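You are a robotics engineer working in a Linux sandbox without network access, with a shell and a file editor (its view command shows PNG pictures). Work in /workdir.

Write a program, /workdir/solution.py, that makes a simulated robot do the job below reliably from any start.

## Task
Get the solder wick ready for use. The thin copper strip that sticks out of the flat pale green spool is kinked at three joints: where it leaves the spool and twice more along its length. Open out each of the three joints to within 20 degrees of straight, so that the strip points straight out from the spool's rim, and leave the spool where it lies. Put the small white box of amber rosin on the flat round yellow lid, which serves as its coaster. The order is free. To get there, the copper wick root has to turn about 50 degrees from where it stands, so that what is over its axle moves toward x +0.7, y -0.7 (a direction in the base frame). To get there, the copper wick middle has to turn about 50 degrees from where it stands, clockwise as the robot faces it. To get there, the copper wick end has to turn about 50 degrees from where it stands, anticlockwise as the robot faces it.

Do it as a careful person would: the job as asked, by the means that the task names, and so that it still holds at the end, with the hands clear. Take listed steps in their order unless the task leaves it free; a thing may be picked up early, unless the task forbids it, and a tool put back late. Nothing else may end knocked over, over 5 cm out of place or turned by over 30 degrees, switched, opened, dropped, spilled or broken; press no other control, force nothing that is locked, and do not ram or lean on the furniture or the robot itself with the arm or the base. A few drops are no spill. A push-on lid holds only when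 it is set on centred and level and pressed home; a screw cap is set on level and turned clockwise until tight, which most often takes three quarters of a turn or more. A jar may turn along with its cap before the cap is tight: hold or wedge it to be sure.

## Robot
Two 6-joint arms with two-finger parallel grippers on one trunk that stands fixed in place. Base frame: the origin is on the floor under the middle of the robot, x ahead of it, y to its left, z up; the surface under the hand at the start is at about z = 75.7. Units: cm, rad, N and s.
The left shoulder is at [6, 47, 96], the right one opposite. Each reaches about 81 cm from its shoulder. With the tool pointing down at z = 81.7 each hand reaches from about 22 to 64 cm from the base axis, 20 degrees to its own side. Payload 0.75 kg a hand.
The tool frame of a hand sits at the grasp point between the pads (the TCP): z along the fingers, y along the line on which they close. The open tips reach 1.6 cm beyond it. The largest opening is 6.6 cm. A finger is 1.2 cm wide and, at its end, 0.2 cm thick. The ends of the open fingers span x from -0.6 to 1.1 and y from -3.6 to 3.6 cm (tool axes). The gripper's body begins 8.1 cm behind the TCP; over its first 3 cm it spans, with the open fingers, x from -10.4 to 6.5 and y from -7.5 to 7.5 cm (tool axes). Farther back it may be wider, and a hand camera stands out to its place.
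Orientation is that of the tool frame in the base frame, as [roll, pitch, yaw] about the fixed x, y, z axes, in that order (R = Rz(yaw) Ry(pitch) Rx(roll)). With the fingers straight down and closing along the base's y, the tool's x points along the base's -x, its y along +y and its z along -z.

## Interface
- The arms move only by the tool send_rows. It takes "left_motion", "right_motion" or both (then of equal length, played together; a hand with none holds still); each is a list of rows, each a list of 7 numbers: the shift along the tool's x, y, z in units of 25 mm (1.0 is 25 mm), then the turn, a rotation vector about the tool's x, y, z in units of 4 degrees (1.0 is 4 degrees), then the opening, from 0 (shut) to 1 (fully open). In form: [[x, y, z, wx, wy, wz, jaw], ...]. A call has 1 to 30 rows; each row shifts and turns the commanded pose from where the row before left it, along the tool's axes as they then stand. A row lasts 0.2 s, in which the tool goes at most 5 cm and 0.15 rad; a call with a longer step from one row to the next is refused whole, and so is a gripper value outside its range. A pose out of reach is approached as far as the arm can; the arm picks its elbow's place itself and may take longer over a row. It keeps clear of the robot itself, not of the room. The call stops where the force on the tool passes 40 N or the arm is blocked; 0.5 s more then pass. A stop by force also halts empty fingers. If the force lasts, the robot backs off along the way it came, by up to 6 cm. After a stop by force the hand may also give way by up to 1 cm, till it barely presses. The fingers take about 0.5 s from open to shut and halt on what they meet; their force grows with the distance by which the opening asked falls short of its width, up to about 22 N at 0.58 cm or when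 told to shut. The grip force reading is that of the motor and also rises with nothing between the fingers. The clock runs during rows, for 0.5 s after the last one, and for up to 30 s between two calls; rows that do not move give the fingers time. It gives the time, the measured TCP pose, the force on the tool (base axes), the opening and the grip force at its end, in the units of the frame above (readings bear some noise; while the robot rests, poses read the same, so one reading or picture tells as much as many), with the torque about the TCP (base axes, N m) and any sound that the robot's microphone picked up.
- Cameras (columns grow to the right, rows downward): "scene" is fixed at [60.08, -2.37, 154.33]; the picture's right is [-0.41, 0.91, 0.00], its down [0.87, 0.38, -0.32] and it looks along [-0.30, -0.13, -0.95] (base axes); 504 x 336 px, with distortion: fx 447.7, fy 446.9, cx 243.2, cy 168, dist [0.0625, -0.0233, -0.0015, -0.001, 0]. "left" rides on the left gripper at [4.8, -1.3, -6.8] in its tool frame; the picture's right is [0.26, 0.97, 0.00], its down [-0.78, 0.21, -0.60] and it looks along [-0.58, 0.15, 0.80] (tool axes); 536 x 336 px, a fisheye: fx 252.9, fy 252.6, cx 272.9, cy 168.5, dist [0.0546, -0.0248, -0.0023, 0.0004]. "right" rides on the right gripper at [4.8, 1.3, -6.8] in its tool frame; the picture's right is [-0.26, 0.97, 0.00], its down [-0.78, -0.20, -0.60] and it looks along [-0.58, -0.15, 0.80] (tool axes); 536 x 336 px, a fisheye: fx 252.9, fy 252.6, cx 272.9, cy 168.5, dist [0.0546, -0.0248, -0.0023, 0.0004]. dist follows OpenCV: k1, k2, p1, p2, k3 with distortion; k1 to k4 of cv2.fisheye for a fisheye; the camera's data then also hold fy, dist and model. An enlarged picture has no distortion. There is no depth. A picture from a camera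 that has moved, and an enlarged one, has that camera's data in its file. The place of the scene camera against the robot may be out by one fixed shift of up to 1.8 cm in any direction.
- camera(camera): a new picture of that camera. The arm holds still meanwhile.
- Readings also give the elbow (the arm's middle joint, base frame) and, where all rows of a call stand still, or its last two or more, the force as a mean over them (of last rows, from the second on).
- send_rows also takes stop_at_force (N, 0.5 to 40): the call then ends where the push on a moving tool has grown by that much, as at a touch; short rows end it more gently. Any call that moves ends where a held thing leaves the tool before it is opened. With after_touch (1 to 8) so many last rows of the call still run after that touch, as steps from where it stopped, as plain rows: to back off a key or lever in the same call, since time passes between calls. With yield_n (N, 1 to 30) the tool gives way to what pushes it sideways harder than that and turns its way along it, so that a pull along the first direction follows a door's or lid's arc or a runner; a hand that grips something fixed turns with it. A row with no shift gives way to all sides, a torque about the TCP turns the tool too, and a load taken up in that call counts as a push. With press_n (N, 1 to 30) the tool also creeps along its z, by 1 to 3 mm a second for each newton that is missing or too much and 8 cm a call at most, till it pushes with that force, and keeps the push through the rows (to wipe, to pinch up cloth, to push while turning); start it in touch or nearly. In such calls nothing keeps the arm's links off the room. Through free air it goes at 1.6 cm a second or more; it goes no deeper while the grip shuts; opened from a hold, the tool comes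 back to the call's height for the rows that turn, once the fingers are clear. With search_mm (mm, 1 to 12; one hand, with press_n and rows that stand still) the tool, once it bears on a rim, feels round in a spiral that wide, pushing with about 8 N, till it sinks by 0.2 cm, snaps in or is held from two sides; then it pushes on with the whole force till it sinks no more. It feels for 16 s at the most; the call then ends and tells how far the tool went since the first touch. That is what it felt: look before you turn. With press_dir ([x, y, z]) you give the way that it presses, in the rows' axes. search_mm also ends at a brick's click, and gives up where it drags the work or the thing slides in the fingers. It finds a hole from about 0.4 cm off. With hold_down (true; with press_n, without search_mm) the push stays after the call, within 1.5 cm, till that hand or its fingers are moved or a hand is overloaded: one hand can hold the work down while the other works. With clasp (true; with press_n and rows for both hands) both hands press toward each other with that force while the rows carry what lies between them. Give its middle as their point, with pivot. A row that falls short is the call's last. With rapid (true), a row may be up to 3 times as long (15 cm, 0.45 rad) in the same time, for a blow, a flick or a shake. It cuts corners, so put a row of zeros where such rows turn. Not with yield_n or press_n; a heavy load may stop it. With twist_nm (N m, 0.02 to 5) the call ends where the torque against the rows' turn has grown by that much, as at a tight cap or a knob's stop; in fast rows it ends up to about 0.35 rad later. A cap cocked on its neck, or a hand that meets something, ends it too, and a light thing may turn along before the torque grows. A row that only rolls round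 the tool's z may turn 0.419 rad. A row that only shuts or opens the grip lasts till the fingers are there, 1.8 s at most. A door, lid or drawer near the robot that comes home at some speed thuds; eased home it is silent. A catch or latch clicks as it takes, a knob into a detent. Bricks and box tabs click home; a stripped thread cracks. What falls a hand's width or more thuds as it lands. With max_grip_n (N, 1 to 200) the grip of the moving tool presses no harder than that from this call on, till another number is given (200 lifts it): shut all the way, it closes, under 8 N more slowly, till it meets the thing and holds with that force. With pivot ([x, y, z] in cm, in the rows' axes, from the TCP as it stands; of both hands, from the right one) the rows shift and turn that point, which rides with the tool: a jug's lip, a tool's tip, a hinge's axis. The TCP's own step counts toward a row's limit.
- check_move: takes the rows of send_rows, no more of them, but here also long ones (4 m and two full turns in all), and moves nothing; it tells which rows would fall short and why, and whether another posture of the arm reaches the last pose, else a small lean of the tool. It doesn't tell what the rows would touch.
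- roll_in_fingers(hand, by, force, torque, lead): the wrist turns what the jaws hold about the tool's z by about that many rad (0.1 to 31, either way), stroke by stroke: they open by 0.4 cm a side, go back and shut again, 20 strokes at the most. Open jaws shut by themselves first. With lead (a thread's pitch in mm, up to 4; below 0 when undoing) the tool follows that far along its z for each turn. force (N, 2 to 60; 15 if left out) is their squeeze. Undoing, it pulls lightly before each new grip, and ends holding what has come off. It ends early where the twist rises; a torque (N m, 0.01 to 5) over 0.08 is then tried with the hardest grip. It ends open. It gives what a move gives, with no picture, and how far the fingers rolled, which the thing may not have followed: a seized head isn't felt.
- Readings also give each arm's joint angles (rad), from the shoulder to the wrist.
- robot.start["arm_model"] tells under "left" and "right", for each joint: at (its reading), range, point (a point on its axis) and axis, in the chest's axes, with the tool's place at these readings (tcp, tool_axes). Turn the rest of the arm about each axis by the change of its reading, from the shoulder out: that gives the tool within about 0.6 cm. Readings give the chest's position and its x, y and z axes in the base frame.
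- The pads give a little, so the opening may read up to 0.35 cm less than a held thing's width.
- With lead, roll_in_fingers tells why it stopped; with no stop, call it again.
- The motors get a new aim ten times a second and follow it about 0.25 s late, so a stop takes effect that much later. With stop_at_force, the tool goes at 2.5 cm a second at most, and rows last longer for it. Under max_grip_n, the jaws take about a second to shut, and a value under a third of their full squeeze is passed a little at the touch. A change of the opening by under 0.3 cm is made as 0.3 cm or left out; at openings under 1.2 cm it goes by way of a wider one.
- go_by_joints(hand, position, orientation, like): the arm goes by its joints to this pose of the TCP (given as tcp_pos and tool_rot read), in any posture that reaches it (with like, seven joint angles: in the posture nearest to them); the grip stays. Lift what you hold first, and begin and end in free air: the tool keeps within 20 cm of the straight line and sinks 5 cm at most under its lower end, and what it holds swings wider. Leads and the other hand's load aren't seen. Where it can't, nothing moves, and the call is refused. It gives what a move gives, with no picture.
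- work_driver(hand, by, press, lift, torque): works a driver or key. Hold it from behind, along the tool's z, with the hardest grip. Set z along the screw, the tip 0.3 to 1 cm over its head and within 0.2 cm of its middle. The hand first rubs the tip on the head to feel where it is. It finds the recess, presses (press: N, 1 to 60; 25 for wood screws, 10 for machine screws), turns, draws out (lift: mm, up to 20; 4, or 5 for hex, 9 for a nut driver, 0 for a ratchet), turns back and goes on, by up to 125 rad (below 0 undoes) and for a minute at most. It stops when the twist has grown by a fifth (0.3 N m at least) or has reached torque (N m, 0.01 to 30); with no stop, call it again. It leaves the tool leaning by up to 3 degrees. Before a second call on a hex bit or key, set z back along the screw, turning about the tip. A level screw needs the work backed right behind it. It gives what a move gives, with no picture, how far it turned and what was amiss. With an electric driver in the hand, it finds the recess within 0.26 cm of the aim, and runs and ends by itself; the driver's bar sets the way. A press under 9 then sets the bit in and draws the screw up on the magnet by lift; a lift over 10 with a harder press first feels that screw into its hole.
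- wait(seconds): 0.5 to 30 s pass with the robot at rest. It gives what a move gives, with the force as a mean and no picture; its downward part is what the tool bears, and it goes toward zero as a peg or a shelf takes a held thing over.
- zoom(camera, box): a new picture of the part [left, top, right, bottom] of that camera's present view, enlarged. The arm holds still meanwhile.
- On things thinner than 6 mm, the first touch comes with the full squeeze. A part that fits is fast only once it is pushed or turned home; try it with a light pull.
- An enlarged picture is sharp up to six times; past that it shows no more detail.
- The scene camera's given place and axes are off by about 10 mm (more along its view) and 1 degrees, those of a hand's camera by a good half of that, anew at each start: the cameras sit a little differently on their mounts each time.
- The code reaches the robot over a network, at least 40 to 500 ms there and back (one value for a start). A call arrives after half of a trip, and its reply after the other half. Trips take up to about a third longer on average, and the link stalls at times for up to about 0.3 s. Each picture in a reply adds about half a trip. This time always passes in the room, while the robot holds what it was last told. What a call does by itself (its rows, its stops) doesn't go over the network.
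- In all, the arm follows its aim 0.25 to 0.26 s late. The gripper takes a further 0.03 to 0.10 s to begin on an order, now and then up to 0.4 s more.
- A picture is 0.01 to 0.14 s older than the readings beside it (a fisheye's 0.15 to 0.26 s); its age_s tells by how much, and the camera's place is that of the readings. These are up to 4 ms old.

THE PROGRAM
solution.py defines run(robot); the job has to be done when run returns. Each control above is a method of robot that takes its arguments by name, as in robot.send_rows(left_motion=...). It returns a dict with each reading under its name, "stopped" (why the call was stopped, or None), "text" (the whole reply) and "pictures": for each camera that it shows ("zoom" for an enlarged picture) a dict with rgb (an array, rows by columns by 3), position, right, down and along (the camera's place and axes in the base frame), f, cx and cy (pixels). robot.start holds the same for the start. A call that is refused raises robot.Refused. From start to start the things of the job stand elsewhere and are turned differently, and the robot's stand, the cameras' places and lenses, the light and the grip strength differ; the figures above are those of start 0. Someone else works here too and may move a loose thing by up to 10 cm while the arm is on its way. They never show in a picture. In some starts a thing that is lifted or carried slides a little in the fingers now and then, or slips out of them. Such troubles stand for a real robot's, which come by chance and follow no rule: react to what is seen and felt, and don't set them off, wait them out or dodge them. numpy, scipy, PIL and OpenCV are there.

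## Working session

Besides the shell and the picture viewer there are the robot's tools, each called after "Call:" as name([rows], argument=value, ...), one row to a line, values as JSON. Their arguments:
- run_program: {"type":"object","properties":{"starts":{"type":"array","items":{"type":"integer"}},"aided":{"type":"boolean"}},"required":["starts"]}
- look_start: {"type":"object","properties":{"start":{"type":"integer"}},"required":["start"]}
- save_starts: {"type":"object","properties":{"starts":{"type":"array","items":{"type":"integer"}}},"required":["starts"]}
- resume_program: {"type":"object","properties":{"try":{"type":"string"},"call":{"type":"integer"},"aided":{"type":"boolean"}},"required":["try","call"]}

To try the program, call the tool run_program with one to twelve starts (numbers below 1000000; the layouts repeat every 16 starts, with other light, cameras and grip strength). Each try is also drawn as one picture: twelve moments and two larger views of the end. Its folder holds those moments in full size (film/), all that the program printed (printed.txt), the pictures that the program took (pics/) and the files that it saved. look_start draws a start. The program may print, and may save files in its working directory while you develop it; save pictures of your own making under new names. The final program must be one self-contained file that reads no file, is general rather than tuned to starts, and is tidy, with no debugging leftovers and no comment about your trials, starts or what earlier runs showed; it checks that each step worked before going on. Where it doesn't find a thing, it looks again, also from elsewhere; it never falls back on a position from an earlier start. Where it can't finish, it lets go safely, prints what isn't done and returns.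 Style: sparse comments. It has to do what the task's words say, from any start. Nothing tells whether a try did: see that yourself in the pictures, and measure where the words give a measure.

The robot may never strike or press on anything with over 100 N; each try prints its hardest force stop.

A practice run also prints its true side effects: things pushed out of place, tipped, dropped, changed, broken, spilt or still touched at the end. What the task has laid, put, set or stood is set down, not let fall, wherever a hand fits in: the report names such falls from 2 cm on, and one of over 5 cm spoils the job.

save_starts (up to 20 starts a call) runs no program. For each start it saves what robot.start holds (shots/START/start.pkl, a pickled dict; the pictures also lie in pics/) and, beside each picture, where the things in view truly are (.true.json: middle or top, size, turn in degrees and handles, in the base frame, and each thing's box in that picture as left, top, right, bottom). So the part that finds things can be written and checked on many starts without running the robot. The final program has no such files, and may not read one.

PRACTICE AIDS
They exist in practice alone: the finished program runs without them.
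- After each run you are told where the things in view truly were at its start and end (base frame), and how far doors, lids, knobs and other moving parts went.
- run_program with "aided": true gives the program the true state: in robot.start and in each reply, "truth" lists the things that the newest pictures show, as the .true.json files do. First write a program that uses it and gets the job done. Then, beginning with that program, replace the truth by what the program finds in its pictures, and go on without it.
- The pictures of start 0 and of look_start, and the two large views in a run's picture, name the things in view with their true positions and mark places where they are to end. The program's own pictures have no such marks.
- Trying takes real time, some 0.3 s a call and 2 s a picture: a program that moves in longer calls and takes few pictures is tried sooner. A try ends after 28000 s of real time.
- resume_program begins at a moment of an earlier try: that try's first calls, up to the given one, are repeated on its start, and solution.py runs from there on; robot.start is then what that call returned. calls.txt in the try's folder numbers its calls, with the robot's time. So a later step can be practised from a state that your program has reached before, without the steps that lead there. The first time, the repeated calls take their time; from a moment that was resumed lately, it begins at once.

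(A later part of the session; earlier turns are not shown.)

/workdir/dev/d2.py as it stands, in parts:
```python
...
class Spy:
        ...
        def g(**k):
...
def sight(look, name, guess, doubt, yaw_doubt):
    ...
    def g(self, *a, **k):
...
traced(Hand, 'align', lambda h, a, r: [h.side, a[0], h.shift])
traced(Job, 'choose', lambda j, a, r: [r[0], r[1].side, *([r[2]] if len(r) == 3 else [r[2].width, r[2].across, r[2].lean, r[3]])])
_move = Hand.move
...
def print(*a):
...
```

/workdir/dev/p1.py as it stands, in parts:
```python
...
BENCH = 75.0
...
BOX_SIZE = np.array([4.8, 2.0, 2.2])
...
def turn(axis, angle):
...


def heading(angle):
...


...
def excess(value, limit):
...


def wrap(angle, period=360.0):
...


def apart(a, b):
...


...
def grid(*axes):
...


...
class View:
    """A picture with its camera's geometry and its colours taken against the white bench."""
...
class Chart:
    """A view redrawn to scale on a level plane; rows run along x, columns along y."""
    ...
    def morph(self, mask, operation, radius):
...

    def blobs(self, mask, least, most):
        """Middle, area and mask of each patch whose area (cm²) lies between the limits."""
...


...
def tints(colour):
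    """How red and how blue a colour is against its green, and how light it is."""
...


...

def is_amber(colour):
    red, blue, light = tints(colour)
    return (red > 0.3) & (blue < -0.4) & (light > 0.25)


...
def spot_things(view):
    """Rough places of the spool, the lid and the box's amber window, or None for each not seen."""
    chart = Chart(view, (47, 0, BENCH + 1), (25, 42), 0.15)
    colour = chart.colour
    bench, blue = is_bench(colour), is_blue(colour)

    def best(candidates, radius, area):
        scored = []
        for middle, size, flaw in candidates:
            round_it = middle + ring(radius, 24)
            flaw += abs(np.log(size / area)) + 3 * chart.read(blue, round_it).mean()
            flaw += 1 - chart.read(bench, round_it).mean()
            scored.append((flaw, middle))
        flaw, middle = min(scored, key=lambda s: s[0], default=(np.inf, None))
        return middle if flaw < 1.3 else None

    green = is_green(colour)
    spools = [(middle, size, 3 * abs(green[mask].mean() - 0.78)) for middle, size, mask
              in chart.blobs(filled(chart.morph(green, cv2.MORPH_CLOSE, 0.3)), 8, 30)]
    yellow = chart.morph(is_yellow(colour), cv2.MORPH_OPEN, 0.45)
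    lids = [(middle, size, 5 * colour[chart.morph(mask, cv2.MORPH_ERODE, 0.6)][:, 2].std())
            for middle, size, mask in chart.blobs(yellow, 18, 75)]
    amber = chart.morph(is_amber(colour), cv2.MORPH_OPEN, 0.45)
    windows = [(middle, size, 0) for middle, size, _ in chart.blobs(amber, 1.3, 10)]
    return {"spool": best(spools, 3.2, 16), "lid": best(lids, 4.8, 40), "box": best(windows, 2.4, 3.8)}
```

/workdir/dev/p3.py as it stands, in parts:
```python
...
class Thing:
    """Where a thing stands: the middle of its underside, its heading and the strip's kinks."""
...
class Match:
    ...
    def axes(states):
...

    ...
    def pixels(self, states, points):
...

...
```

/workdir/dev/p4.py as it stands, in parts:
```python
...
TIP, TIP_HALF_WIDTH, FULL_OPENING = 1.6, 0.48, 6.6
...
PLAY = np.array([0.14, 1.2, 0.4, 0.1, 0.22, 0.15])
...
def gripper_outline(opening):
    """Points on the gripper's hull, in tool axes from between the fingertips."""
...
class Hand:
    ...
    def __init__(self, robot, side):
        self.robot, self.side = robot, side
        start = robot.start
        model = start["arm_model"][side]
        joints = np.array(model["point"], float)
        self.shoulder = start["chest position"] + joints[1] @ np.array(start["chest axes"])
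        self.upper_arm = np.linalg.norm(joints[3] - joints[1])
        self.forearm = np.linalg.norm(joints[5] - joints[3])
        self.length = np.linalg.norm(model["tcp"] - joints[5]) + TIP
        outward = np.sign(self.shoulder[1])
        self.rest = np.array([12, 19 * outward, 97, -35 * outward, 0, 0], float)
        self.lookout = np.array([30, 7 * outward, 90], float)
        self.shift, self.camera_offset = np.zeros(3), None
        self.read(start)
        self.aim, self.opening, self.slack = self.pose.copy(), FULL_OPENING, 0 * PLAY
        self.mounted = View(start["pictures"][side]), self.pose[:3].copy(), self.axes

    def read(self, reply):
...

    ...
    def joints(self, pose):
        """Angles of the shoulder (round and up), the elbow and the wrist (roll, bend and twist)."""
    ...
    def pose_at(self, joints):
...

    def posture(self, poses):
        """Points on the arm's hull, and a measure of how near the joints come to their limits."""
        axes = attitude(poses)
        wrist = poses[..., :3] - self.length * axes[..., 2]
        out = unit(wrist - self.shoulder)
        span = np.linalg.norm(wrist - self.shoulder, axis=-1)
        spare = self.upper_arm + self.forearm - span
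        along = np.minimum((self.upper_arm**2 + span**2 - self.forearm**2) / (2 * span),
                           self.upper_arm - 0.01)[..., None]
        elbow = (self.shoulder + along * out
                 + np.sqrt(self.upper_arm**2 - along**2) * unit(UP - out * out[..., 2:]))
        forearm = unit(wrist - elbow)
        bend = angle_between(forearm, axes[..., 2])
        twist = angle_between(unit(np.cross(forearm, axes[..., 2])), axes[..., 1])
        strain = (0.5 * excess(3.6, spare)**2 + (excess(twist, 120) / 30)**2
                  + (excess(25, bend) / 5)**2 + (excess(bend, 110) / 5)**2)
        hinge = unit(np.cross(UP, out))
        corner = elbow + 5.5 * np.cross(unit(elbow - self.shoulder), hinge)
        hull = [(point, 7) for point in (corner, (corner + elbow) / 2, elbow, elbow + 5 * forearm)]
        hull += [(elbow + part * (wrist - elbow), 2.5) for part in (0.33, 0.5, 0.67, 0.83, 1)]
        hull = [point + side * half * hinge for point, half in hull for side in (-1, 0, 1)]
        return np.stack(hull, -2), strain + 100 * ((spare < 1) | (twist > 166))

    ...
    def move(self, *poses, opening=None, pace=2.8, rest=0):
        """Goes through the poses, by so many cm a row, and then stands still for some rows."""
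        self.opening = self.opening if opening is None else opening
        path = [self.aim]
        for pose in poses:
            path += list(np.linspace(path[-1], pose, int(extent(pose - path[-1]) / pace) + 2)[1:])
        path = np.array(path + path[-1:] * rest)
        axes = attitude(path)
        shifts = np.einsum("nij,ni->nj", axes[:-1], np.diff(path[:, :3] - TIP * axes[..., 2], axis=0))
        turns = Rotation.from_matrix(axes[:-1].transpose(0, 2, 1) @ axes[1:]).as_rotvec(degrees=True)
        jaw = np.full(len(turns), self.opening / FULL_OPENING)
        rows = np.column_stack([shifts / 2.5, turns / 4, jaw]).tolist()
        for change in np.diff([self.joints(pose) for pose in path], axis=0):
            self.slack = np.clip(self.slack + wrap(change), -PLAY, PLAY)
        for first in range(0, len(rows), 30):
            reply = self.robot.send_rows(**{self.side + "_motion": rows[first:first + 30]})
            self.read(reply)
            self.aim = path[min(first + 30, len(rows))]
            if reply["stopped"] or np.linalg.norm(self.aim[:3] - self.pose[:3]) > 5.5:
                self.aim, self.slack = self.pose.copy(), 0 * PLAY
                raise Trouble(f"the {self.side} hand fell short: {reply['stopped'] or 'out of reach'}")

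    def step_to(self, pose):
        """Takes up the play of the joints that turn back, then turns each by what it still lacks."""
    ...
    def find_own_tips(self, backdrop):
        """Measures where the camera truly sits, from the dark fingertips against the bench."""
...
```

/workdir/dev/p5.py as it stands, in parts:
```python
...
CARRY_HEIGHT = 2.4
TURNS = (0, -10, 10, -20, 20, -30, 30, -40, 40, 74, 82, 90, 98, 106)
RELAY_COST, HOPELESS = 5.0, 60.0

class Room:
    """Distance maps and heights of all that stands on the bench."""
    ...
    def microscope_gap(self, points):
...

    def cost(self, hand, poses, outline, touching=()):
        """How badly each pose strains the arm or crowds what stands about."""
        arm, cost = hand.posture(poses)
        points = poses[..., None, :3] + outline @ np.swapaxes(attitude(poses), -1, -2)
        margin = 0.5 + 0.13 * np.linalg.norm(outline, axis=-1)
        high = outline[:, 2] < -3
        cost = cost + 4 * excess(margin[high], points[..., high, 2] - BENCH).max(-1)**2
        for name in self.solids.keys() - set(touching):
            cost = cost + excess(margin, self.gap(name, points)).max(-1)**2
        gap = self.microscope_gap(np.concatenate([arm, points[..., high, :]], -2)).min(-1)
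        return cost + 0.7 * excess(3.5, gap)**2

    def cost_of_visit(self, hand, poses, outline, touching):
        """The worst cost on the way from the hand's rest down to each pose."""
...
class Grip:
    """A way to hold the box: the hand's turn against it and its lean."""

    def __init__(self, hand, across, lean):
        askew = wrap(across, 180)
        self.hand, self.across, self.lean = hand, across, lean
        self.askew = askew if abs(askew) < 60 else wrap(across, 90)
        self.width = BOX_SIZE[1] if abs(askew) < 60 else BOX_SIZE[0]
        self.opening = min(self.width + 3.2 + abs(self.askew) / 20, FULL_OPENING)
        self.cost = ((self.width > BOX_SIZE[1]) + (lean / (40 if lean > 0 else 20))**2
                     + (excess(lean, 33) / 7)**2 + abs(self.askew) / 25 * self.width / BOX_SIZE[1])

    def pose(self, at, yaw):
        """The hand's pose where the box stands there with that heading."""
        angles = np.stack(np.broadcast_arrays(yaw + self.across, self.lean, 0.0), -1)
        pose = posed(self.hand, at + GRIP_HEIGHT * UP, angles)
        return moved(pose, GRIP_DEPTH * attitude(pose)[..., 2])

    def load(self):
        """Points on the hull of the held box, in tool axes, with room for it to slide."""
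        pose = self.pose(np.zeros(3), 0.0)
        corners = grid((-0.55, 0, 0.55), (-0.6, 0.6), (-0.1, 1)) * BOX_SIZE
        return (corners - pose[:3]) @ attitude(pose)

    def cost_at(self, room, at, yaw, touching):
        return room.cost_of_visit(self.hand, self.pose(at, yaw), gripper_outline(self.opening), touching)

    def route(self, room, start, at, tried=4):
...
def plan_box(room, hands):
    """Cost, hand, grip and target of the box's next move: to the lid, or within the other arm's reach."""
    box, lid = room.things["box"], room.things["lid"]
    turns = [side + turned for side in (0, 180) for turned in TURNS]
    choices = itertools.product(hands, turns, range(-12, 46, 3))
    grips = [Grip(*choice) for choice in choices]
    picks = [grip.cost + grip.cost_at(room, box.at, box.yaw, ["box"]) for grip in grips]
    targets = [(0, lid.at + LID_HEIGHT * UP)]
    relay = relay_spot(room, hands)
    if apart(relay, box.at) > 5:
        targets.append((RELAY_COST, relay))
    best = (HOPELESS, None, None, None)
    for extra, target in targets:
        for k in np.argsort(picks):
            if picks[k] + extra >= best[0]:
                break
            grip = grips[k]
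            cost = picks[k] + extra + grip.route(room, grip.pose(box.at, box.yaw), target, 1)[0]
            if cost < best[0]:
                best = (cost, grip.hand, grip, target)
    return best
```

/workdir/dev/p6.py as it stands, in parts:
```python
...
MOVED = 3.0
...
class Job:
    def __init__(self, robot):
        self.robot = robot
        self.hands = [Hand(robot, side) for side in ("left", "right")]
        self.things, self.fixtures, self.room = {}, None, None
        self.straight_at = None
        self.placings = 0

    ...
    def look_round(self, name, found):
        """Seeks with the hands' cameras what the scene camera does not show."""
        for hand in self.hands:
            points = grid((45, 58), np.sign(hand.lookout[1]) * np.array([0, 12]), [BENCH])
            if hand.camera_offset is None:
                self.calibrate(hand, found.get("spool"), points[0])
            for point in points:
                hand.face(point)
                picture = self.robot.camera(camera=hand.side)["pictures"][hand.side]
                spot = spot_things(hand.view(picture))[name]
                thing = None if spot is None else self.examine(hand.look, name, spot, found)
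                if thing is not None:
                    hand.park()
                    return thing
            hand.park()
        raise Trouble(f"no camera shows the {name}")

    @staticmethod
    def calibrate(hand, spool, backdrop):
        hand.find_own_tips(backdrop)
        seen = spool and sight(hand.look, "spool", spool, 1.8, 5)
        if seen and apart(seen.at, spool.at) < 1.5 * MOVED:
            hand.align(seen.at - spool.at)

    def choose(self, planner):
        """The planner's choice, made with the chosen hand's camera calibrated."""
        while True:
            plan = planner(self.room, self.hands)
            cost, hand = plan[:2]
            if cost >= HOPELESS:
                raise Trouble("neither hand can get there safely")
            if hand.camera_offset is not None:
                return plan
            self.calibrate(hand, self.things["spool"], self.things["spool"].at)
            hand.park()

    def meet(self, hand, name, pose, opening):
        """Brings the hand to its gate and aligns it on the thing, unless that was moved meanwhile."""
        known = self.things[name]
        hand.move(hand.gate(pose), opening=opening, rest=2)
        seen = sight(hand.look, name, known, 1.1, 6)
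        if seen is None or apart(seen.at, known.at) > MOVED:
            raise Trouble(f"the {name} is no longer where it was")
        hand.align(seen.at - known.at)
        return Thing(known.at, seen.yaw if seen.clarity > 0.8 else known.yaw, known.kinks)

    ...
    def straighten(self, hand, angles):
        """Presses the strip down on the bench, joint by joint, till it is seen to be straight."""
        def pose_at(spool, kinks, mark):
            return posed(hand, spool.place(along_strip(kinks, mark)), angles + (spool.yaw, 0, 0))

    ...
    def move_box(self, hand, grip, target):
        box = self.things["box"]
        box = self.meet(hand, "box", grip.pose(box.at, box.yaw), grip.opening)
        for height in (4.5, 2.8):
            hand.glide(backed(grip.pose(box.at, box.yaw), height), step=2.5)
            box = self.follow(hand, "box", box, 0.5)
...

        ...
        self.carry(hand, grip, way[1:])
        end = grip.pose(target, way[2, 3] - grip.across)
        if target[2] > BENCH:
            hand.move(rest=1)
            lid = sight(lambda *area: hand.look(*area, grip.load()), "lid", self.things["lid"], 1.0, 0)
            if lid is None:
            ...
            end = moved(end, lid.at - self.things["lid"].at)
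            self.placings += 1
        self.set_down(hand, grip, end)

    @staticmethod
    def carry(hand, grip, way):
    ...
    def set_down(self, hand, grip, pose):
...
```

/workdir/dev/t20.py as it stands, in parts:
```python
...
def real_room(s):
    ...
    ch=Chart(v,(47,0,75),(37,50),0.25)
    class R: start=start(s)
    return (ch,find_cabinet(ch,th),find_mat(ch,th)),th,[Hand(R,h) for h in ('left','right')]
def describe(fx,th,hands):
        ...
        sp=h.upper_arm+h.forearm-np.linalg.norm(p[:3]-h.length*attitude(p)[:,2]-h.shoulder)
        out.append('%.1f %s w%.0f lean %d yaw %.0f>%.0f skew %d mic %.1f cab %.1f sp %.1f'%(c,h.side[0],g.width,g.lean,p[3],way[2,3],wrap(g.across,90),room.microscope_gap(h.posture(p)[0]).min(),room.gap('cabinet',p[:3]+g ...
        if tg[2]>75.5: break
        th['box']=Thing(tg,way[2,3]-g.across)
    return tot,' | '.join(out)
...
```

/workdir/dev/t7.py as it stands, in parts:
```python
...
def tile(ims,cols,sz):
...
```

```bash
cd /workdir/dev; sed -i 's/class R: start=start(s)/class R: start=start(s%16)/' t20.py; sed -n 64,76p ../runs/021_start116/calls.txt | cut -c1-300; python3 - <<'E'
from t20 import *
S=pickle.load(open('/workdir/runs/021_start116/steps.pkl','rb'))
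fx,th,hands=real_room(116); room=Room(*fx,th); h=hands[1]; print(fx[2],h.shoulder,room.microscope)
for s in S:
    if 70<=s[0]<=73:
        p=s[2]; q=h.joints(p); print(s[0],p,q,s[7]); hull=h.posture(p)[0]; print(room.microscope_gap(hull).reshape(-1,3).T)
        up=turn('ZY',(q[0],90-q[1]))[:,2]; pts=h.shoulder+np.linspace(10,30.6,8)[:,None]*up; print(pts,room.microscope_gap(pts))
E
grep -n "microscope\|MICRO" t1[0-7].py | head; ls *.py
```

```text
64 114.8 s zoom
65 123.0 s send_rows
66 128.9 s send_rows
67 129.3 s camera
68 129.9 s zoom
69 131.4 s zoom
70 132.6 s zoom
71 141.0 s send_rows
72 141.4 s zoom
73 144.7 s send_rows
74 151.0 s send_rows
75 151.4 s camera
76 152.1 s zoom
[ 24.28 -30.75  75.  ] [  6.   -47.    95.98] [(array([ 31.38, -49.85,  94.  ]), array([ 31.38, -49.85, 108.  ]), 5.3), (array([ 20.58, -46.45, 117.  ]), array([ 29.38, -46.45, 109.  ]), 2.0), (array([ 31.38, -49.85, 103.  ]), array([ 56.28, -49.85, 103.  ]), 5.0)]
71 [ 47.2  -20.99  86.44  97.21  33.23  -2.78] [  18.79   52.74   84.66   40.07   54.87 -100.37] [  18.79   26.01    0.     95.91   39.88   54.77 -100.21]
[[ 5.23  4.2   4.09  4.71  6.31  7.18  8.69  8.89  9.72]
 [ 5.86  4.92  5.01  6.54  8.05  8.97 10.8  11.16 12.08]
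 [11.01 10.46 10.51 11.9   9.79 10.96 12.97 13.46 14.44]]
[[ 11.73 -45.05 103.94]
 [ 13.42 -44.48 106.28]
 [ 15.11 -43.9  108.62]
 [ 16.79 -43.33 110.97]
 [ 18.48 -42.76 113.31]
 [ 20.17 -42.18 115.65]
 [ 21.85 -41.61 117.99]
 [ 23.54 -41.03 120.33]] [13.68 10.9   8.2   5.67  3.55  2.45  3.1   5.01]
t13.py:14:    print(h.side,c,'tot %.1f own %.1f strain %.1f'%(tot,g.cost,strain),'cab %.1f mic %.1f'%(room.gap('cabinet',pts).min(),room.microscope_gap(arm).min()),'low %.1f'%(pts[o[:,2]<-3,2].min()-75),'route %.1f'%g.route(room,p,th['lid'].at+(0,0,.9))[0])
t14.py:7:    P=np.array([x[2] for x in S]); arm=h.posture(P)[0]; G=room.microscope_gap(arm); g=G.min(-1)
d1.py
d2.py
e1.py
e2.py
e3.py
e4.py
e5.py
e6.py
e7.py
e8.py
e9.py
lib0.py
lm.py
mont.py
p1.py
p2.py
p3.py
p3_old.py
p4.py
p4_old.py
p5.py
p6.py
rs.py
st.py
t1.py
t10.py
t11.py
t12.py
t13.py
t14.py
t15.py
t16.py
t17.py
t18.py
t19.py
t2.py
t20.py
t21.py
t3.py
t4.py
t5.py
t6.py
t7.py
t8.py
t9.py
tl.py
tu.py
```

```bash
cd /workdir/dev; grep -n "" ../runs/017_start106/trace.txt | sed -n 30,60p | cut -c1-200; ls ../runs/017_start106/pics/*scene.png
```

```text
30:128 sight 17 box scene [ 47.81 -13.01  75.  ] 147
31:128 choose 5.44 right 2.00 180 21 [44.81  0.99 75.  ]
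32:130 sight 18 box hand [ 0.14 -0.51 -0.37] 5
33:130 align right [ 0.14 -0.51 -0.37] [-0.14  1.1   0.57]
34:135 sight 19 box hand [-0.22 -0.21 -0.12] 0
35:138 sight 20 box hand [-0.09  0.03 -0.04] 0
36:143 glide [0.14 0.05 0.1 ]
37:144 grasp 1.98 [0.35 0.08 0.12]
38:174 touch_down [ 0.12  0.27 -0.12] lag 0.12 F [-16.5, -25.2, 3.0] w 1.98
39:191 sight 21 spool scene [48.57 -5.59 75.  ] -44
40:192 sight 22 lid scene [59.89  3.37 75.  ] 0
41:193 sight 23 box scene NONE
42:198 sight 24 spool hand NONE
43:201 sight 25 box hand [ 0.11  1.08 -0.11] -172
44:202 choose 1.36 left 2.00 180 36 [59.89  3.37 75.9 ]
45:204 sight 26 box hand [-0.13  0.39 -0.33] 0
46:204 align left [-0.13  0.39 -0.33] [-0.13  0.39 -0.33]
47:209 sight 27 box hand [0.13 0.66 0.01] -1
48:213 sight 28 box hand [-0.22 -0.03  0.13] 0
49:217 glide [ 0.01 -0.04 -0.07]
50:218 grasp 1.98 [ 0.12 -0.12 -0.13]
51:234 sight 29 lid hand [-1.06 -0.95  1.17] 0
52:246 touch_down [ 0.47 -0.42  3.18] lag -0.24 F [-17.3, 16.8, 0.5] w 1.98
53:256 sight 30 spool scene [48.57 -5.59 75.  ] -44
54:257 sight 31 lid scene [58.58  2.91 75.  ] 0
55:258 sight 32 box scene [60.4  3.  75.9] 160
56:258 choose 1.88 left 2.00 180 39 [58.58  2.91 75.9 ]
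57:260 sight 33 box hand [-1.21 -1.03  0.67] -1
58:260 align left [-1.21 -1.03  0.67] [-1.34 -0.64  0.34]
59:264 sight 34 box hand [0.07 0.07 0.2 ] 0
60:267 sight 35 box hand [-0.09  0.05  0.14] 0
../runs/017_start106/pics/000_scene.png
../runs/017_start106/pics/004_scene.png
../runs/017_start106/pics/125_scene.png
../runs/017_start106/pics/148_scene.png
../runs/017_start106/pics/220_scene.png
../runs/017_start106/pics/290_scene.png
../runs/017_start106/pics/353_scene.png
```

```bash
cd /workdir/dev; python3 - <<'E'
from t20 import *
f='/workdir/runs/017_start106/pics/220_scene.json'; pic=json.load(open(f)); pic['rgb']=np.array(Image.open(f[:-4]+'png'))[...,:3]
v=View(pic); print(spot_things(v))
ch=Chart(v,(47,0,76),(25,42),.15); am=is_amber(ch.colour); op=ch.morph(am,cv2.MORPH_OPEN,.45); print([(m,a) for m,a,_ in ch.blobs(op,.3,30)])
L=pickle.load(open('/workdir/runs/017_start106/log.pkl','rb')); print(L[23]['guess'],L[25]['result'])
uv=v.pixels(np.array([45,2,76.])).astype(int); print(uv)
c=pic['rgb'][uv[1]-30:uv[1]+30,uv[0]-30:uv[0]+30]; 
tile([(pic['rgb'][:,:,::-1].copy(),''),(cv2.resize(c[:,:,::-1],None,fx=8,fy=8,interpolation=0),''),(L[23]['pic']['rgb'][:,:,::-1].copy(),'')],3,480)
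E
```

```text
{'spool': array([48.71, -5.68, 76.  ]), 'lid': array([60.08,  3.16, 76.  ]), 'box': None}
[]
{'at': array([ 47.81, -13.01,  75.  ]), 'yaw': 0.0, 'kinks': array([0., 0., 0.]), 'clarity': 1.0} {'at': array([43.47, -0.33, 75.  ]), 'yaw': np.float64(-172.32199008015075), 'kinks': array([0., 0., 0.]), 'clarity': 1.0}
[306 204]
```

View /tmp/a.png

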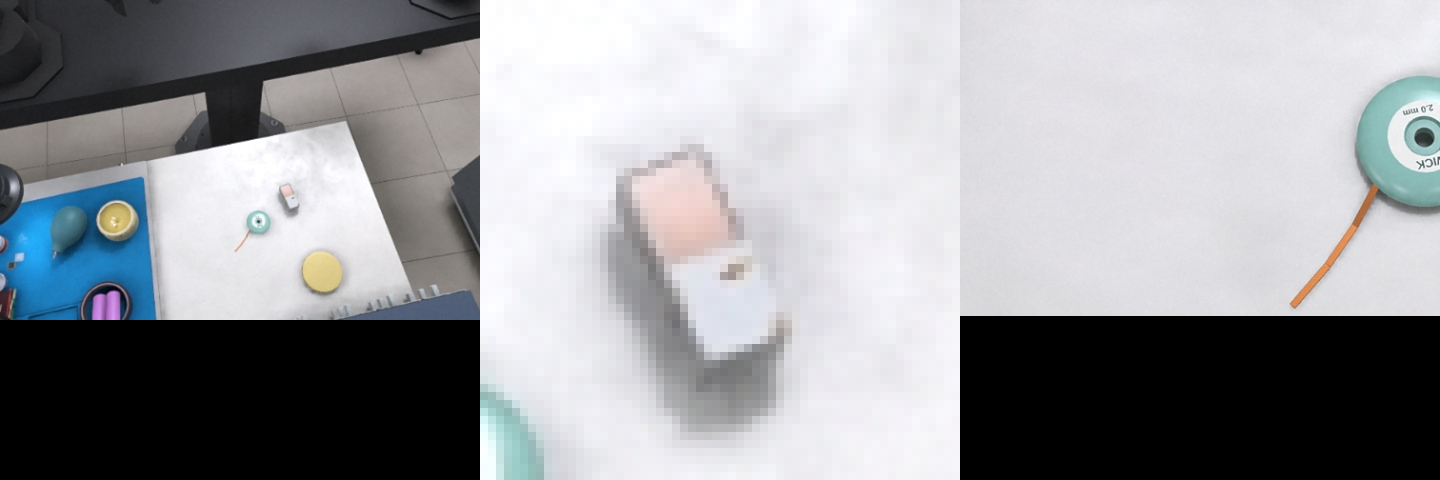

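```bash
cd /workdir/runs; grep -h ">>" 01[4-7]*/trace.txt 020*/trace.txt | sed 's/^ *[0-9]* //' | sort | uniq -c; grep -l "slipped" */printed.txt; python3 - <<'E'
import pickle,glob,numpy as np
np.set_printoptions(precision=2,suppress=True,linewidth=200)
for d in sorted(glob.glob('/workdir/runs/0[12]*_start*')):
    try: T=open(d+'/trace.txt').read().splitlines()
    except: continue
    print(d.split('/')[-1],[t.split()[2] if 'grasp' in t else t.split('[')[1].split(']')[0].split()[2]+'/'+t.split()[-1] for t in T if 'grasp' in t or ('touch_down' in t and not t.endswith('0.00'))])
E
```

```text
      2 >> Looking again: the left camera lost the box
      3 >> Looking again: the lid is no longer where it was
     13 >> Looking again: the right camera does not show the fingertips clearly
      4 >> Looking again: the right camera lost the box
      1 >> Looking again: the right hand fell short: None
      2 >> Looking again: the right hand fell short: stopped in row 1 (right hand): the arm was blocked (forearm on something outside); the commanded pose is now the measured one
      8 >> Looking again: the right hand fell short: stopped in row 2 (right hand): the arm was blocked (forearm on something outside); the commanded pose is now the measured one
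      4 >> Looking again: the right hand fell short: stopped in row 3 (right hand): the arm was blocked (forearm on something outside); the commanded pose is now the measured one
      1 >> Looking again: the right hand fell short: stopped in row 4 (right hand): the held thing left the tool; the commanded pose is now the measured one
      2 >> Not done: put the box on the lid
     21 >> The strip is straight and the box stands on the lid.
014_start12 ['1.94', '-0.17/1.92']
014_start3 ['4.77', '-0.11/4.77']
015_start12 ['1.94', '-0.12/1.94']
016_start100 ['1.98', '0.24/1.95']
016_start101 ['4.77', '3.64/4.77']
016_start102 ['1.96', '0.13/1.98']
016_start103 ['4.78', '4.78', '-0.23/4.78']
016_start104 ['4.78', '-0.11/4.78']
016_start105 ['4.78', '-0.07/4.78']
017_start101 ['4.77', '2.35/4.77', '4.77', '0.21/4.77', '4.77', '2.73/4.77', '4.77', '-0.18/4.77']
017_start105 ['4.78', '-0.07/4.78']
017_start106 ['1.98', '-0.12/1.98', '1.98', '3.18/1.98', '1.98', '1.12/1.98']
017_start107 ['1.96', '-0.19/1.92']
017_start108 ['1.98', '-0.13/1.98']
017_start109 ['1.96', '2.31/1.96']
017_start110 ['4.75', '-0.02/4.75']
017_start111 []
018_start101 []
018_start12 []
019_start101 []
020_start112 ['1.93', '-0.1/1.93']
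020_start113 ['1.97', '-0.01/1.97']
020_start114 ['4.78', '0.39/4.78']
020_start115 ['4.76', '-0.19/4.76']
020_start116 ['1.97', '-0.15/1.94']
020_start117 ['4.75', '-0.11/4.75']
021_start116 ['1.94', '-0.12/1.94']
021_start12 ['1.94', '-0.15/1.94', '5.10', '0./5.10']
```

```bash
cd /workdir/runs; grep -l "left the tool" */trace.txt; f=$(grep -l "left the tool" */trace.txt | head -1); grep -B4 -A12 "STOP.*left the tool" $f | cut -c1-220; grep -l "fingertips clearly" */trace.txt
```

```text
016_start103/trace.txt
 99 sight 12 box hand [ 0.17 -0.09 -0.08] 0
102 sight 13 box hand [-0.01  0.02 -0.08] 0
107 glide [0.04 0.06 0.07]
108 grasp 4.78 [ 0.03 -0.02 -0.03]
115 STOP stopped in row 4 (right hand): the held thing left the tool; the commanded pose is now the measured one
115 >> Looking again: the right hand fell short: stopped in row 4 (right hand): the held thing left the tool; the commanded pose is now the measured one
123 sight 14 spool scene [42.62 -6.26 75.  ] -47
124 sight 15 lid scene [50.88 -0.96 75.  ] 0
125 sight 16 box scene [ 53.42 -21.16  75.  ] 36
125 choose 6.95 right 4.80 278 33 [50.88 -0.96 75.9 ]
128 sight 17 box hand [-0.04 -0.15 -0.07] -1
128 align right [-0.04 -0.15 -0.07] [-0.22  0.52  0.19]
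133 sight 18 box hand [ 0.16  0.08 -0.04] 0
136 sight 19 box hand [ 0.09  0.01 -0.05] 0
141 glide [-0.04 -0.08 -0.12]
142 grasp 4.78 [ 0.05 -0.05 -0.12]
159 sight 20 lid hand [0.27 0.82 0.23] 0
016_start101/trace.txt
```

```bash
cd /workdir/dev; python3 - <<'E'
def edit(f,*pairs):
    s=open(f).read()
    for a,b in pairs:
        assert s.count(a)==1,(f,a,s.count(a)); s=s.replace(a,b)
    open(f,'w').write(s)
edit('p1.py',
('''def is_amber(colour):
    red, blue, light = tints(colour)
    return (red > 0.3) & (blue < -0.4) & (light > 0.25)
''','''def is_amber(colour, depth):
    red, blue, light = tints(colour)
    return (red > 0.3 * depth) & (blue < 0.16 - 0.56 * depth) & (light > 0.25)
'''),
('''    amber = chart.morph(is_amber(colour), cv2.MORPH_OPEN, 0.45)
    windows = [(middle, size, 0) for middle, size, _ in chart.blobs(amber, 1.3, 10)]
''','''    # Glare can pale the rosin to a light pink.
    windows = [(middle, size, 0.6 * (1 - depth)) for depth in (1, 0.25) for middle, size, _
               in chart.blobs(chart.morph(is_amber(colour, depth), cv2.MORPH_OPEN, 0.45), 1.3, 10)]
'''))
edit('p4.py',
('''        self.shift, self.camera_offset = np.zeros(3), None
''','''        self.shift, self.camera_offset, self.stops = np.zeros(3), None, []
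'''),
('''        strain = (0.5 * excess(3.6, spare)**2 + (excess(twist, 120) / 30)**2
                  + (excess(25, bend) / 5)**2 + (excess(bend, 110) / 5)**2)
''','''        strain = (0.4 * excess(4.3, spare)**2 + (excess(twist, 120) / 30)**2
                  + (excess(25, bend) / 5)**2 + (excess(bend, 110) / 5)**2)
        for stop in self.stops:
            strain += 0.5 * excess(6, np.linalg.norm(wrist - self.shoulder - stop, axis=-1))**2
'''),
('''        hull += [(elbow + part * (wrist - elbow), 2.5) for part in (0.33, 0.5, 0.67, 0.83, 1)]
''','''        hull += [(elbow + part * (wrist - elbow), 2.5) for part in (0.33, 0.5, 0.67, 0.83, 1)]
        hull += [(elbow + part * (self.shoulder - elbow), 2.7) for part in (0.13, 0.26, 0.4, 0.55)]
'''),
('''        """Points on the arm's hull, and a measure of how near the joints come to their limits."""''',
'''        """Points on the arm's hull, and how near the arm comes to its limits or to where it was stopped."""'''),
('''                self.aim, self.slack = self.pose.copy(), 0 * PLAY
                raise''','''                self.aim, self.slack = self.pose.copy(), 0 * PLAY
                if "left the tool" not in str(reply["stopped"]):
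                    self.stops.append(self.pose[:3] - self.length * self.axes[:, 2] - self.shoulder)
                raise'''))
edit('p5.py',
('RELAY_COST, HOPELESS = 5.0, 60.0','RELAY_COST, HOPELESS = 5.0, 45.0'),
('return cost + 0.7 * excess(3.5, gap)**2','return cost + 0.5 * excess(4, gap)**2 + 6 * excess(2, gap)**2'),
('''    """A way to hold the box: the hand's turn against it and its lean."""

    def __init__(self, hand, across, lean):
        askew = wrap(across, 180)
        self.hand, self.across, self.lean = hand, across, lean
        self.askew = askew if abs(askew) < 60 else wrap(across, 90)
        self.width = BOX_SIZE[1] if abs(askew) < 60 else BOX_SIZE[0]
        self.opening = min(self.width + 3.2 + abs(self.askew) / 20, FULL_OPENING)
        self.cost = ((self.width > BOX_SIZE[1]) + (lean / (40 if lean > 0 else 20))**2
                     + (excess(lean, 33) / 7)**2 + abs(self.askew) / 25 * self.width / BOX_SIZE[1])

    def pose(self, at, yaw):
        """The hand's pose where the box stands there with that heading."""
        angles = np.stack(np.broadcast_arrays(yaw + self.across, self.lean, 0.0), -1)
''','''    """A way to hold the box: the hand's turn against it and its lean. Shut askew, the fingers square it."""

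    def __init__(self, hand, across, askew, lean):
        self.hand, self.across, self.askew, self.lean = hand, across, askew, lean
        self.width = BOX_SIZE[1] if across % 180 == 0 else BOX_SIZE[0]
        self.opening = min(self.width + 3.2 + abs(askew) / 20, FULL_OPENING)
        self.cost = ((self.width > BOX_SIZE[1]) + (lean / (40 if lean > 0 else 20))**2
                     + (excess(lean, 33) / 7)**2 + abs(askew) * self.width / 50)

    def pose(self, at, yaw):
        """The hand's pose where the box stands there with that heading."""
        angles = np.stack(np.broadcast_arrays(yaw + self.across + self.askew, self.lean, 0.0), -1)
'''),
('''        pose = self.pose(np.zeros(3), 0.0)
        corners''','''        pose = self.pose(np.zeros(3), -self.askew)
        corners'''),
('''        return room.cost_of_visit(self.hand, self.pose(at, yaw), gripper_outline(self.opening), touching)
''','''        outline = np.vstack([gripper_outline(self.opening), self.load()])
        return room.cost_of_visit(self.hand, self.pose(at, yaw), outline, touching)
'''),
('''    turns = [side + turned for side in (0, 180) for turned in TURNS]
    choices = itertools.product(hands, turns, range(-12, 46, 3))
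    grips = [Grip(*choice) for choice in choices]
''','''    grips = [Grip(hand, across, askew, lean) for hand in hands for across in (0, 90, 180, 270)
             for askew in (range(-16, 17, 8) if across % 180 else range(-50, 51, 10))
             for lean in range(-12, 46, 3)]
'''),
('TURNS = (0, -10, 10, -20, 20, -30, 30, -40, 40, 74, 82, 90, 98, 106)\n',''))
edit('p6.py',
('''        self.straight_at = None
        self.placings''','''        self.straight_at, self.missed_at = None, None
        self.placings'''),
('''            points = grid((45, 58), np.sign(hand.lookout[1]) * np.array([0, 12]), [BENCH])
            if hand.camera_offset is None:
                self.calibrate(hand, found.get("spool"), points[0])
            for point in points:
''','''            if hand.camera_offset is None:
                self.calibrate(hand, found.get("spool"))
            for point in grid((45, 58), np.sign(hand.lookout[1]) * np.array([0, 12]), [BENCH]):
'''),
('''    def calibrate(hand, spool, backdrop):
        hand.find_own_tips(backdrop)
''','''    def calibrate(hand, spool):
        hand.find_own_tips(spool.at if spool else np.array([45, 0, BENCH]))
'''),
('self.calibrate(hand, self.things["spool"], self.things["spool"].at)','self.calibrate(hand, self.things["spool"])'),
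('''        seen = sight(hand.look, name, known, 1.1, 6)
        if seen is None or apart(seen.at, known.at) > MOVED:
            raise''','''        # Where the scene camera finds a missed thing unmoved, it is the hand's readings that are off.
        leeway = 2 if self.missed_at is not None and apart(self.missed_at, known.at) < 1 else 1
        seen = sight(hand.look, name, known, 1.1 * leeway, 6)
        if seen is None or apart(seen.at, known.at) > MOVED * leeway:
            self.missed_at = known.at
            raise'''),
('end = grip.pose(target, way[2, 3] - grip.across)','end = grip.pose(target, way[2, 3] - grip.across - grip.askew)'),
('self.things["lid"], 1.0, 0)','self.things["lid"], 1.4, 0)'),
('''            self.placings += 1
        self.set_down(hand, grip, end)
''','''            self.placings += 1
        self.set_down(hand, grip, end)
        self.things["box"] = Thing(target)
'''),
('''        def pose_at(spool, kinks, mark):''','''        def pose_on(spool, kinks, mark):'''))
s=open('p6.py').read().replace('pose_at(spool','pose_on(spool'); open('p6.py','w').write(s)
s=open('t20.py').read().replace('wrap(g.across,90)','g.askew').replace('way[2,3]-g.across','way[2,3]-g.across'); open('t20.py','w').write(s)
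s=open('d2.py').read().replace('r[2].across, ','r[2].across, r[2].askew, '); open('d2.py','w').write(s)
E
(python3 t20.py "range(0,16,2)" 10 > /tmp/c0.txt &  python3 t20.py "range(1,16,2)" 10 > /tmp/c1.txt; wait); cat /tmp/c0.txt /tmp/c1.txt
```

```text
0 as is 1.5 r w2 lean 33 yaw 7>25 skew -20 mic 5.0 cab 3.0 sp 10.3 cab front 7.0 mat [-13.25 -19.83]
     [ 69. -15.] 27 16.0 r w2 lean 39 yaw 37>10 skew 10 mic 2.9 cab -0.5 sp 3.0
   costs [ 1  1  1  2  2  2  2  2  2  3  3  3  3  3  3  5  5  6  9 16]
2 as is 3.6 l w2 lean 36 yaw -13>-12 skew -50 mic 37.3 cab 1.9 sp 3.6 cab front 6.8 mat [-12.5 -20.5]
     [63. -4.] -143 15.0 r w2 lean 45 yaw 7>7 skew -30 mic 4.7 cab 4.4 sp 1.5 | 1.1 l w2 lean 33 yaw -3>-2 skew -10 mic 28.6 cab 18.1 sp 4.5
     [64. -0.] -143 25.5 r w2 lean 45 yaw 37>30 skew 0 mic 1.6 cab 3.0 sp 1.0 | 0.7 l w2 lean 30 yaw 30>-0 skew 0 mic 35.3 cab 15.9 sp 10.0
     [67. -1.] -143 HOPELESS
   costs [ 1  1  2  2  2  2  7  8 15 25 45]
4 as is 0.7 r w2 lean 30 yaw -48>-0 skew 0 mic 11.1 cab 7.8 sp 9.2 cab front 7.0 mat [-12.72 -19.75]
   costs [1 1 1 1 1 1 1 1 1 1 1 1 1 1 2 2 2 5]
6 as is 3.6 r w2 lean 39 yaw -39>42 skew 20 mic 11.9 cab 7.9 sp 3.5 cab front 7.2 mat [-13.25 -20.25]
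   costs [1 1 1 1 1 3 3 3 3 3 3 3 3 4 4 4 5 5 6]
8 as is 4.3 r w5 lean 39 yaw 12>15 skew -8 mic 9.2 cab 1.5 sp 9.0 cab front 7.2 mat [-13.75 -20.  ]
   costs [1 2 2 2 2 2 2 2 3 6 8]
10 as is 5.7 r w2 lean 30 yaw -34>-0 skew 0 mic 3.9 cab 9.1 sp 12.5 | 1.2 l w2 lean 36 yaw -0>-30 skew 0 mic 41.2 cab 17.2 sp 7.8 cab front 5.8 mat [-13.25 -20.25]
     [ 56. -24.] 146 10.7 r w2 lean 45 yaw -34>38 skew 0 mic 3.4 cab 6.1 sp 11.1
   costs [ 3  5  5  5  5  6  6  6  6  6  7  8  8 11]
12 as is 1.1 r w2 lean 33 yaw -67>-8 skew 0 mic 12.4 cab 8.4 sp 9.4 cab front 6.4 mat [-13.25 -20.5 ]
   costs [1 1 1 1 1 1 1 1 1 1 2 2 2 2 2 2 2 3 4]
14 as is 0.8 l w2 lean 33 yaw 21>7 skew 0 mic 28.6 cab 11.0 sp 3.9 cab front 6.5 mat [-13.   -20.25]
   costs [1 1 1 1 1 1 2 2 2 2 2 2 3 4 5]
1 as is 1.4 r w2 lean 36 yaw 11>30 skew 0 mic 6.8 cab 2.6 sp 6.8 cab front 6.8 mat [-12.5 -20. ]
   costs [1 1 2 2 2 9]
3 as is 1.8 l w5 lean 30 yaw -57>-0 skew 0 mic 37.0 cab 14.2 sp 7.7 cab front 6.9 mat [-12.5  -19.75]
   costs [1 1 1 1 1 1 1 2 2 2 2 2 2 2 3 3 3 5 5]
5 as is 2.0 r w5 lean 36 yaw -16>0 skew 0 mic 6.2 cab 2.5 sp 10.4 cab front 5.5 mat [-13.   -19.75]
     [ 65. -20.] 74 15.7 r w5 lean 42 yaw -0>1 skew 16 mic 4.6 cab -1.1 sp 8.2
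     [ 67. -18.] 74 30.3 r w2 lean 39 yaw 24>18 skew -50 mic 3.2 cab -2.1 sp 5.5
   costs [ 2  2  2  2  2  2  3  4  5  7 16 30]
7 as is 4.1 r w5 lean 33 yaw -57>8 skew 0 mic 3.8 cab 1.2 sp 6.9 cab front 6.9 mat [-12.75 -20.  ]
     [ 60. -22.] 33 16.5 r w2 lean 45 yaw -17>2 skew -50 mic 1.8 cab 0.7 sp 10.6
     [ 63. -19.] 33 33.6 r w2 lean 45 yaw -7>5 skew -40 mic 1.6 cab -1.7 sp 8.9
     [ 59. -18.] 33 13.7 r w2 lean 45 yaw -7>5 skew -40 mic 2.3 cab -0.4 sp 11.2
   costs [ 2  2  2  2  2  2  4  7 14 16 34]
9 as is 1.6 l w5 lean 30 yaw -16>-8 skew 0 mic 33.4 cab 3.0 sp 6.7 cab front 7.2 mat [-13.   -20.25]
   costs [1 3 3 5 8]
11 as is 3.7 r w5 lean 39 yaw 11>37 skew -8 mic 4.5 cab 5.7 sp 11.4 cab front 7.2 mat [-12.1  -20.25]
   costs [ 1  1  1  3  3  3  3  3  3  4  4  5  5 10]
13 as is 7.8 r w2 lean 42 yaw -31>42 skew -40 mic 4.9 cab 4.4 sp 4.6 cab front 7.0 mat [-13.25 -20.75]
     [ 64. -14.] -171 14.7 r w2 lean 45 yaw -11>32 skew -20 mic 2.8 cab -1.4 sp 4.2
     [ 67. -12.] -171 23.8 r w2 lean 45 yaw -1>35 skew -10 mic 3.8 cab -1.4 sp 2.3
     [ 54. -20.] -171 14.1 r w5 lean 42 yaw -65>38 skew 16 mic 5.0 cab 4.5 sp 3.2
   costs [ 4  5  6  6  6  6  7  7  9 10 14 15 24]
15 as is 3.8 l w2 lean 39 yaw 4>2 skew -20 mic 30.9 cab 1.4 sp 8.2 cab front 6.8 mat [-13.   -20.75]
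     [60.  1.] -156 33.4 l w2 lean 45 yaw -6>7 skew -30 mic 27.1 cab -2.7 sp 1.1
   costs [ 1  1  2  3  6 33]
```

```bash
cd /workdir/dev; ./mk.sh p1.py p2.py p3.py p4.py p5.py p6.py d2.py
```

```text
1230 /workdir/solution.py
```

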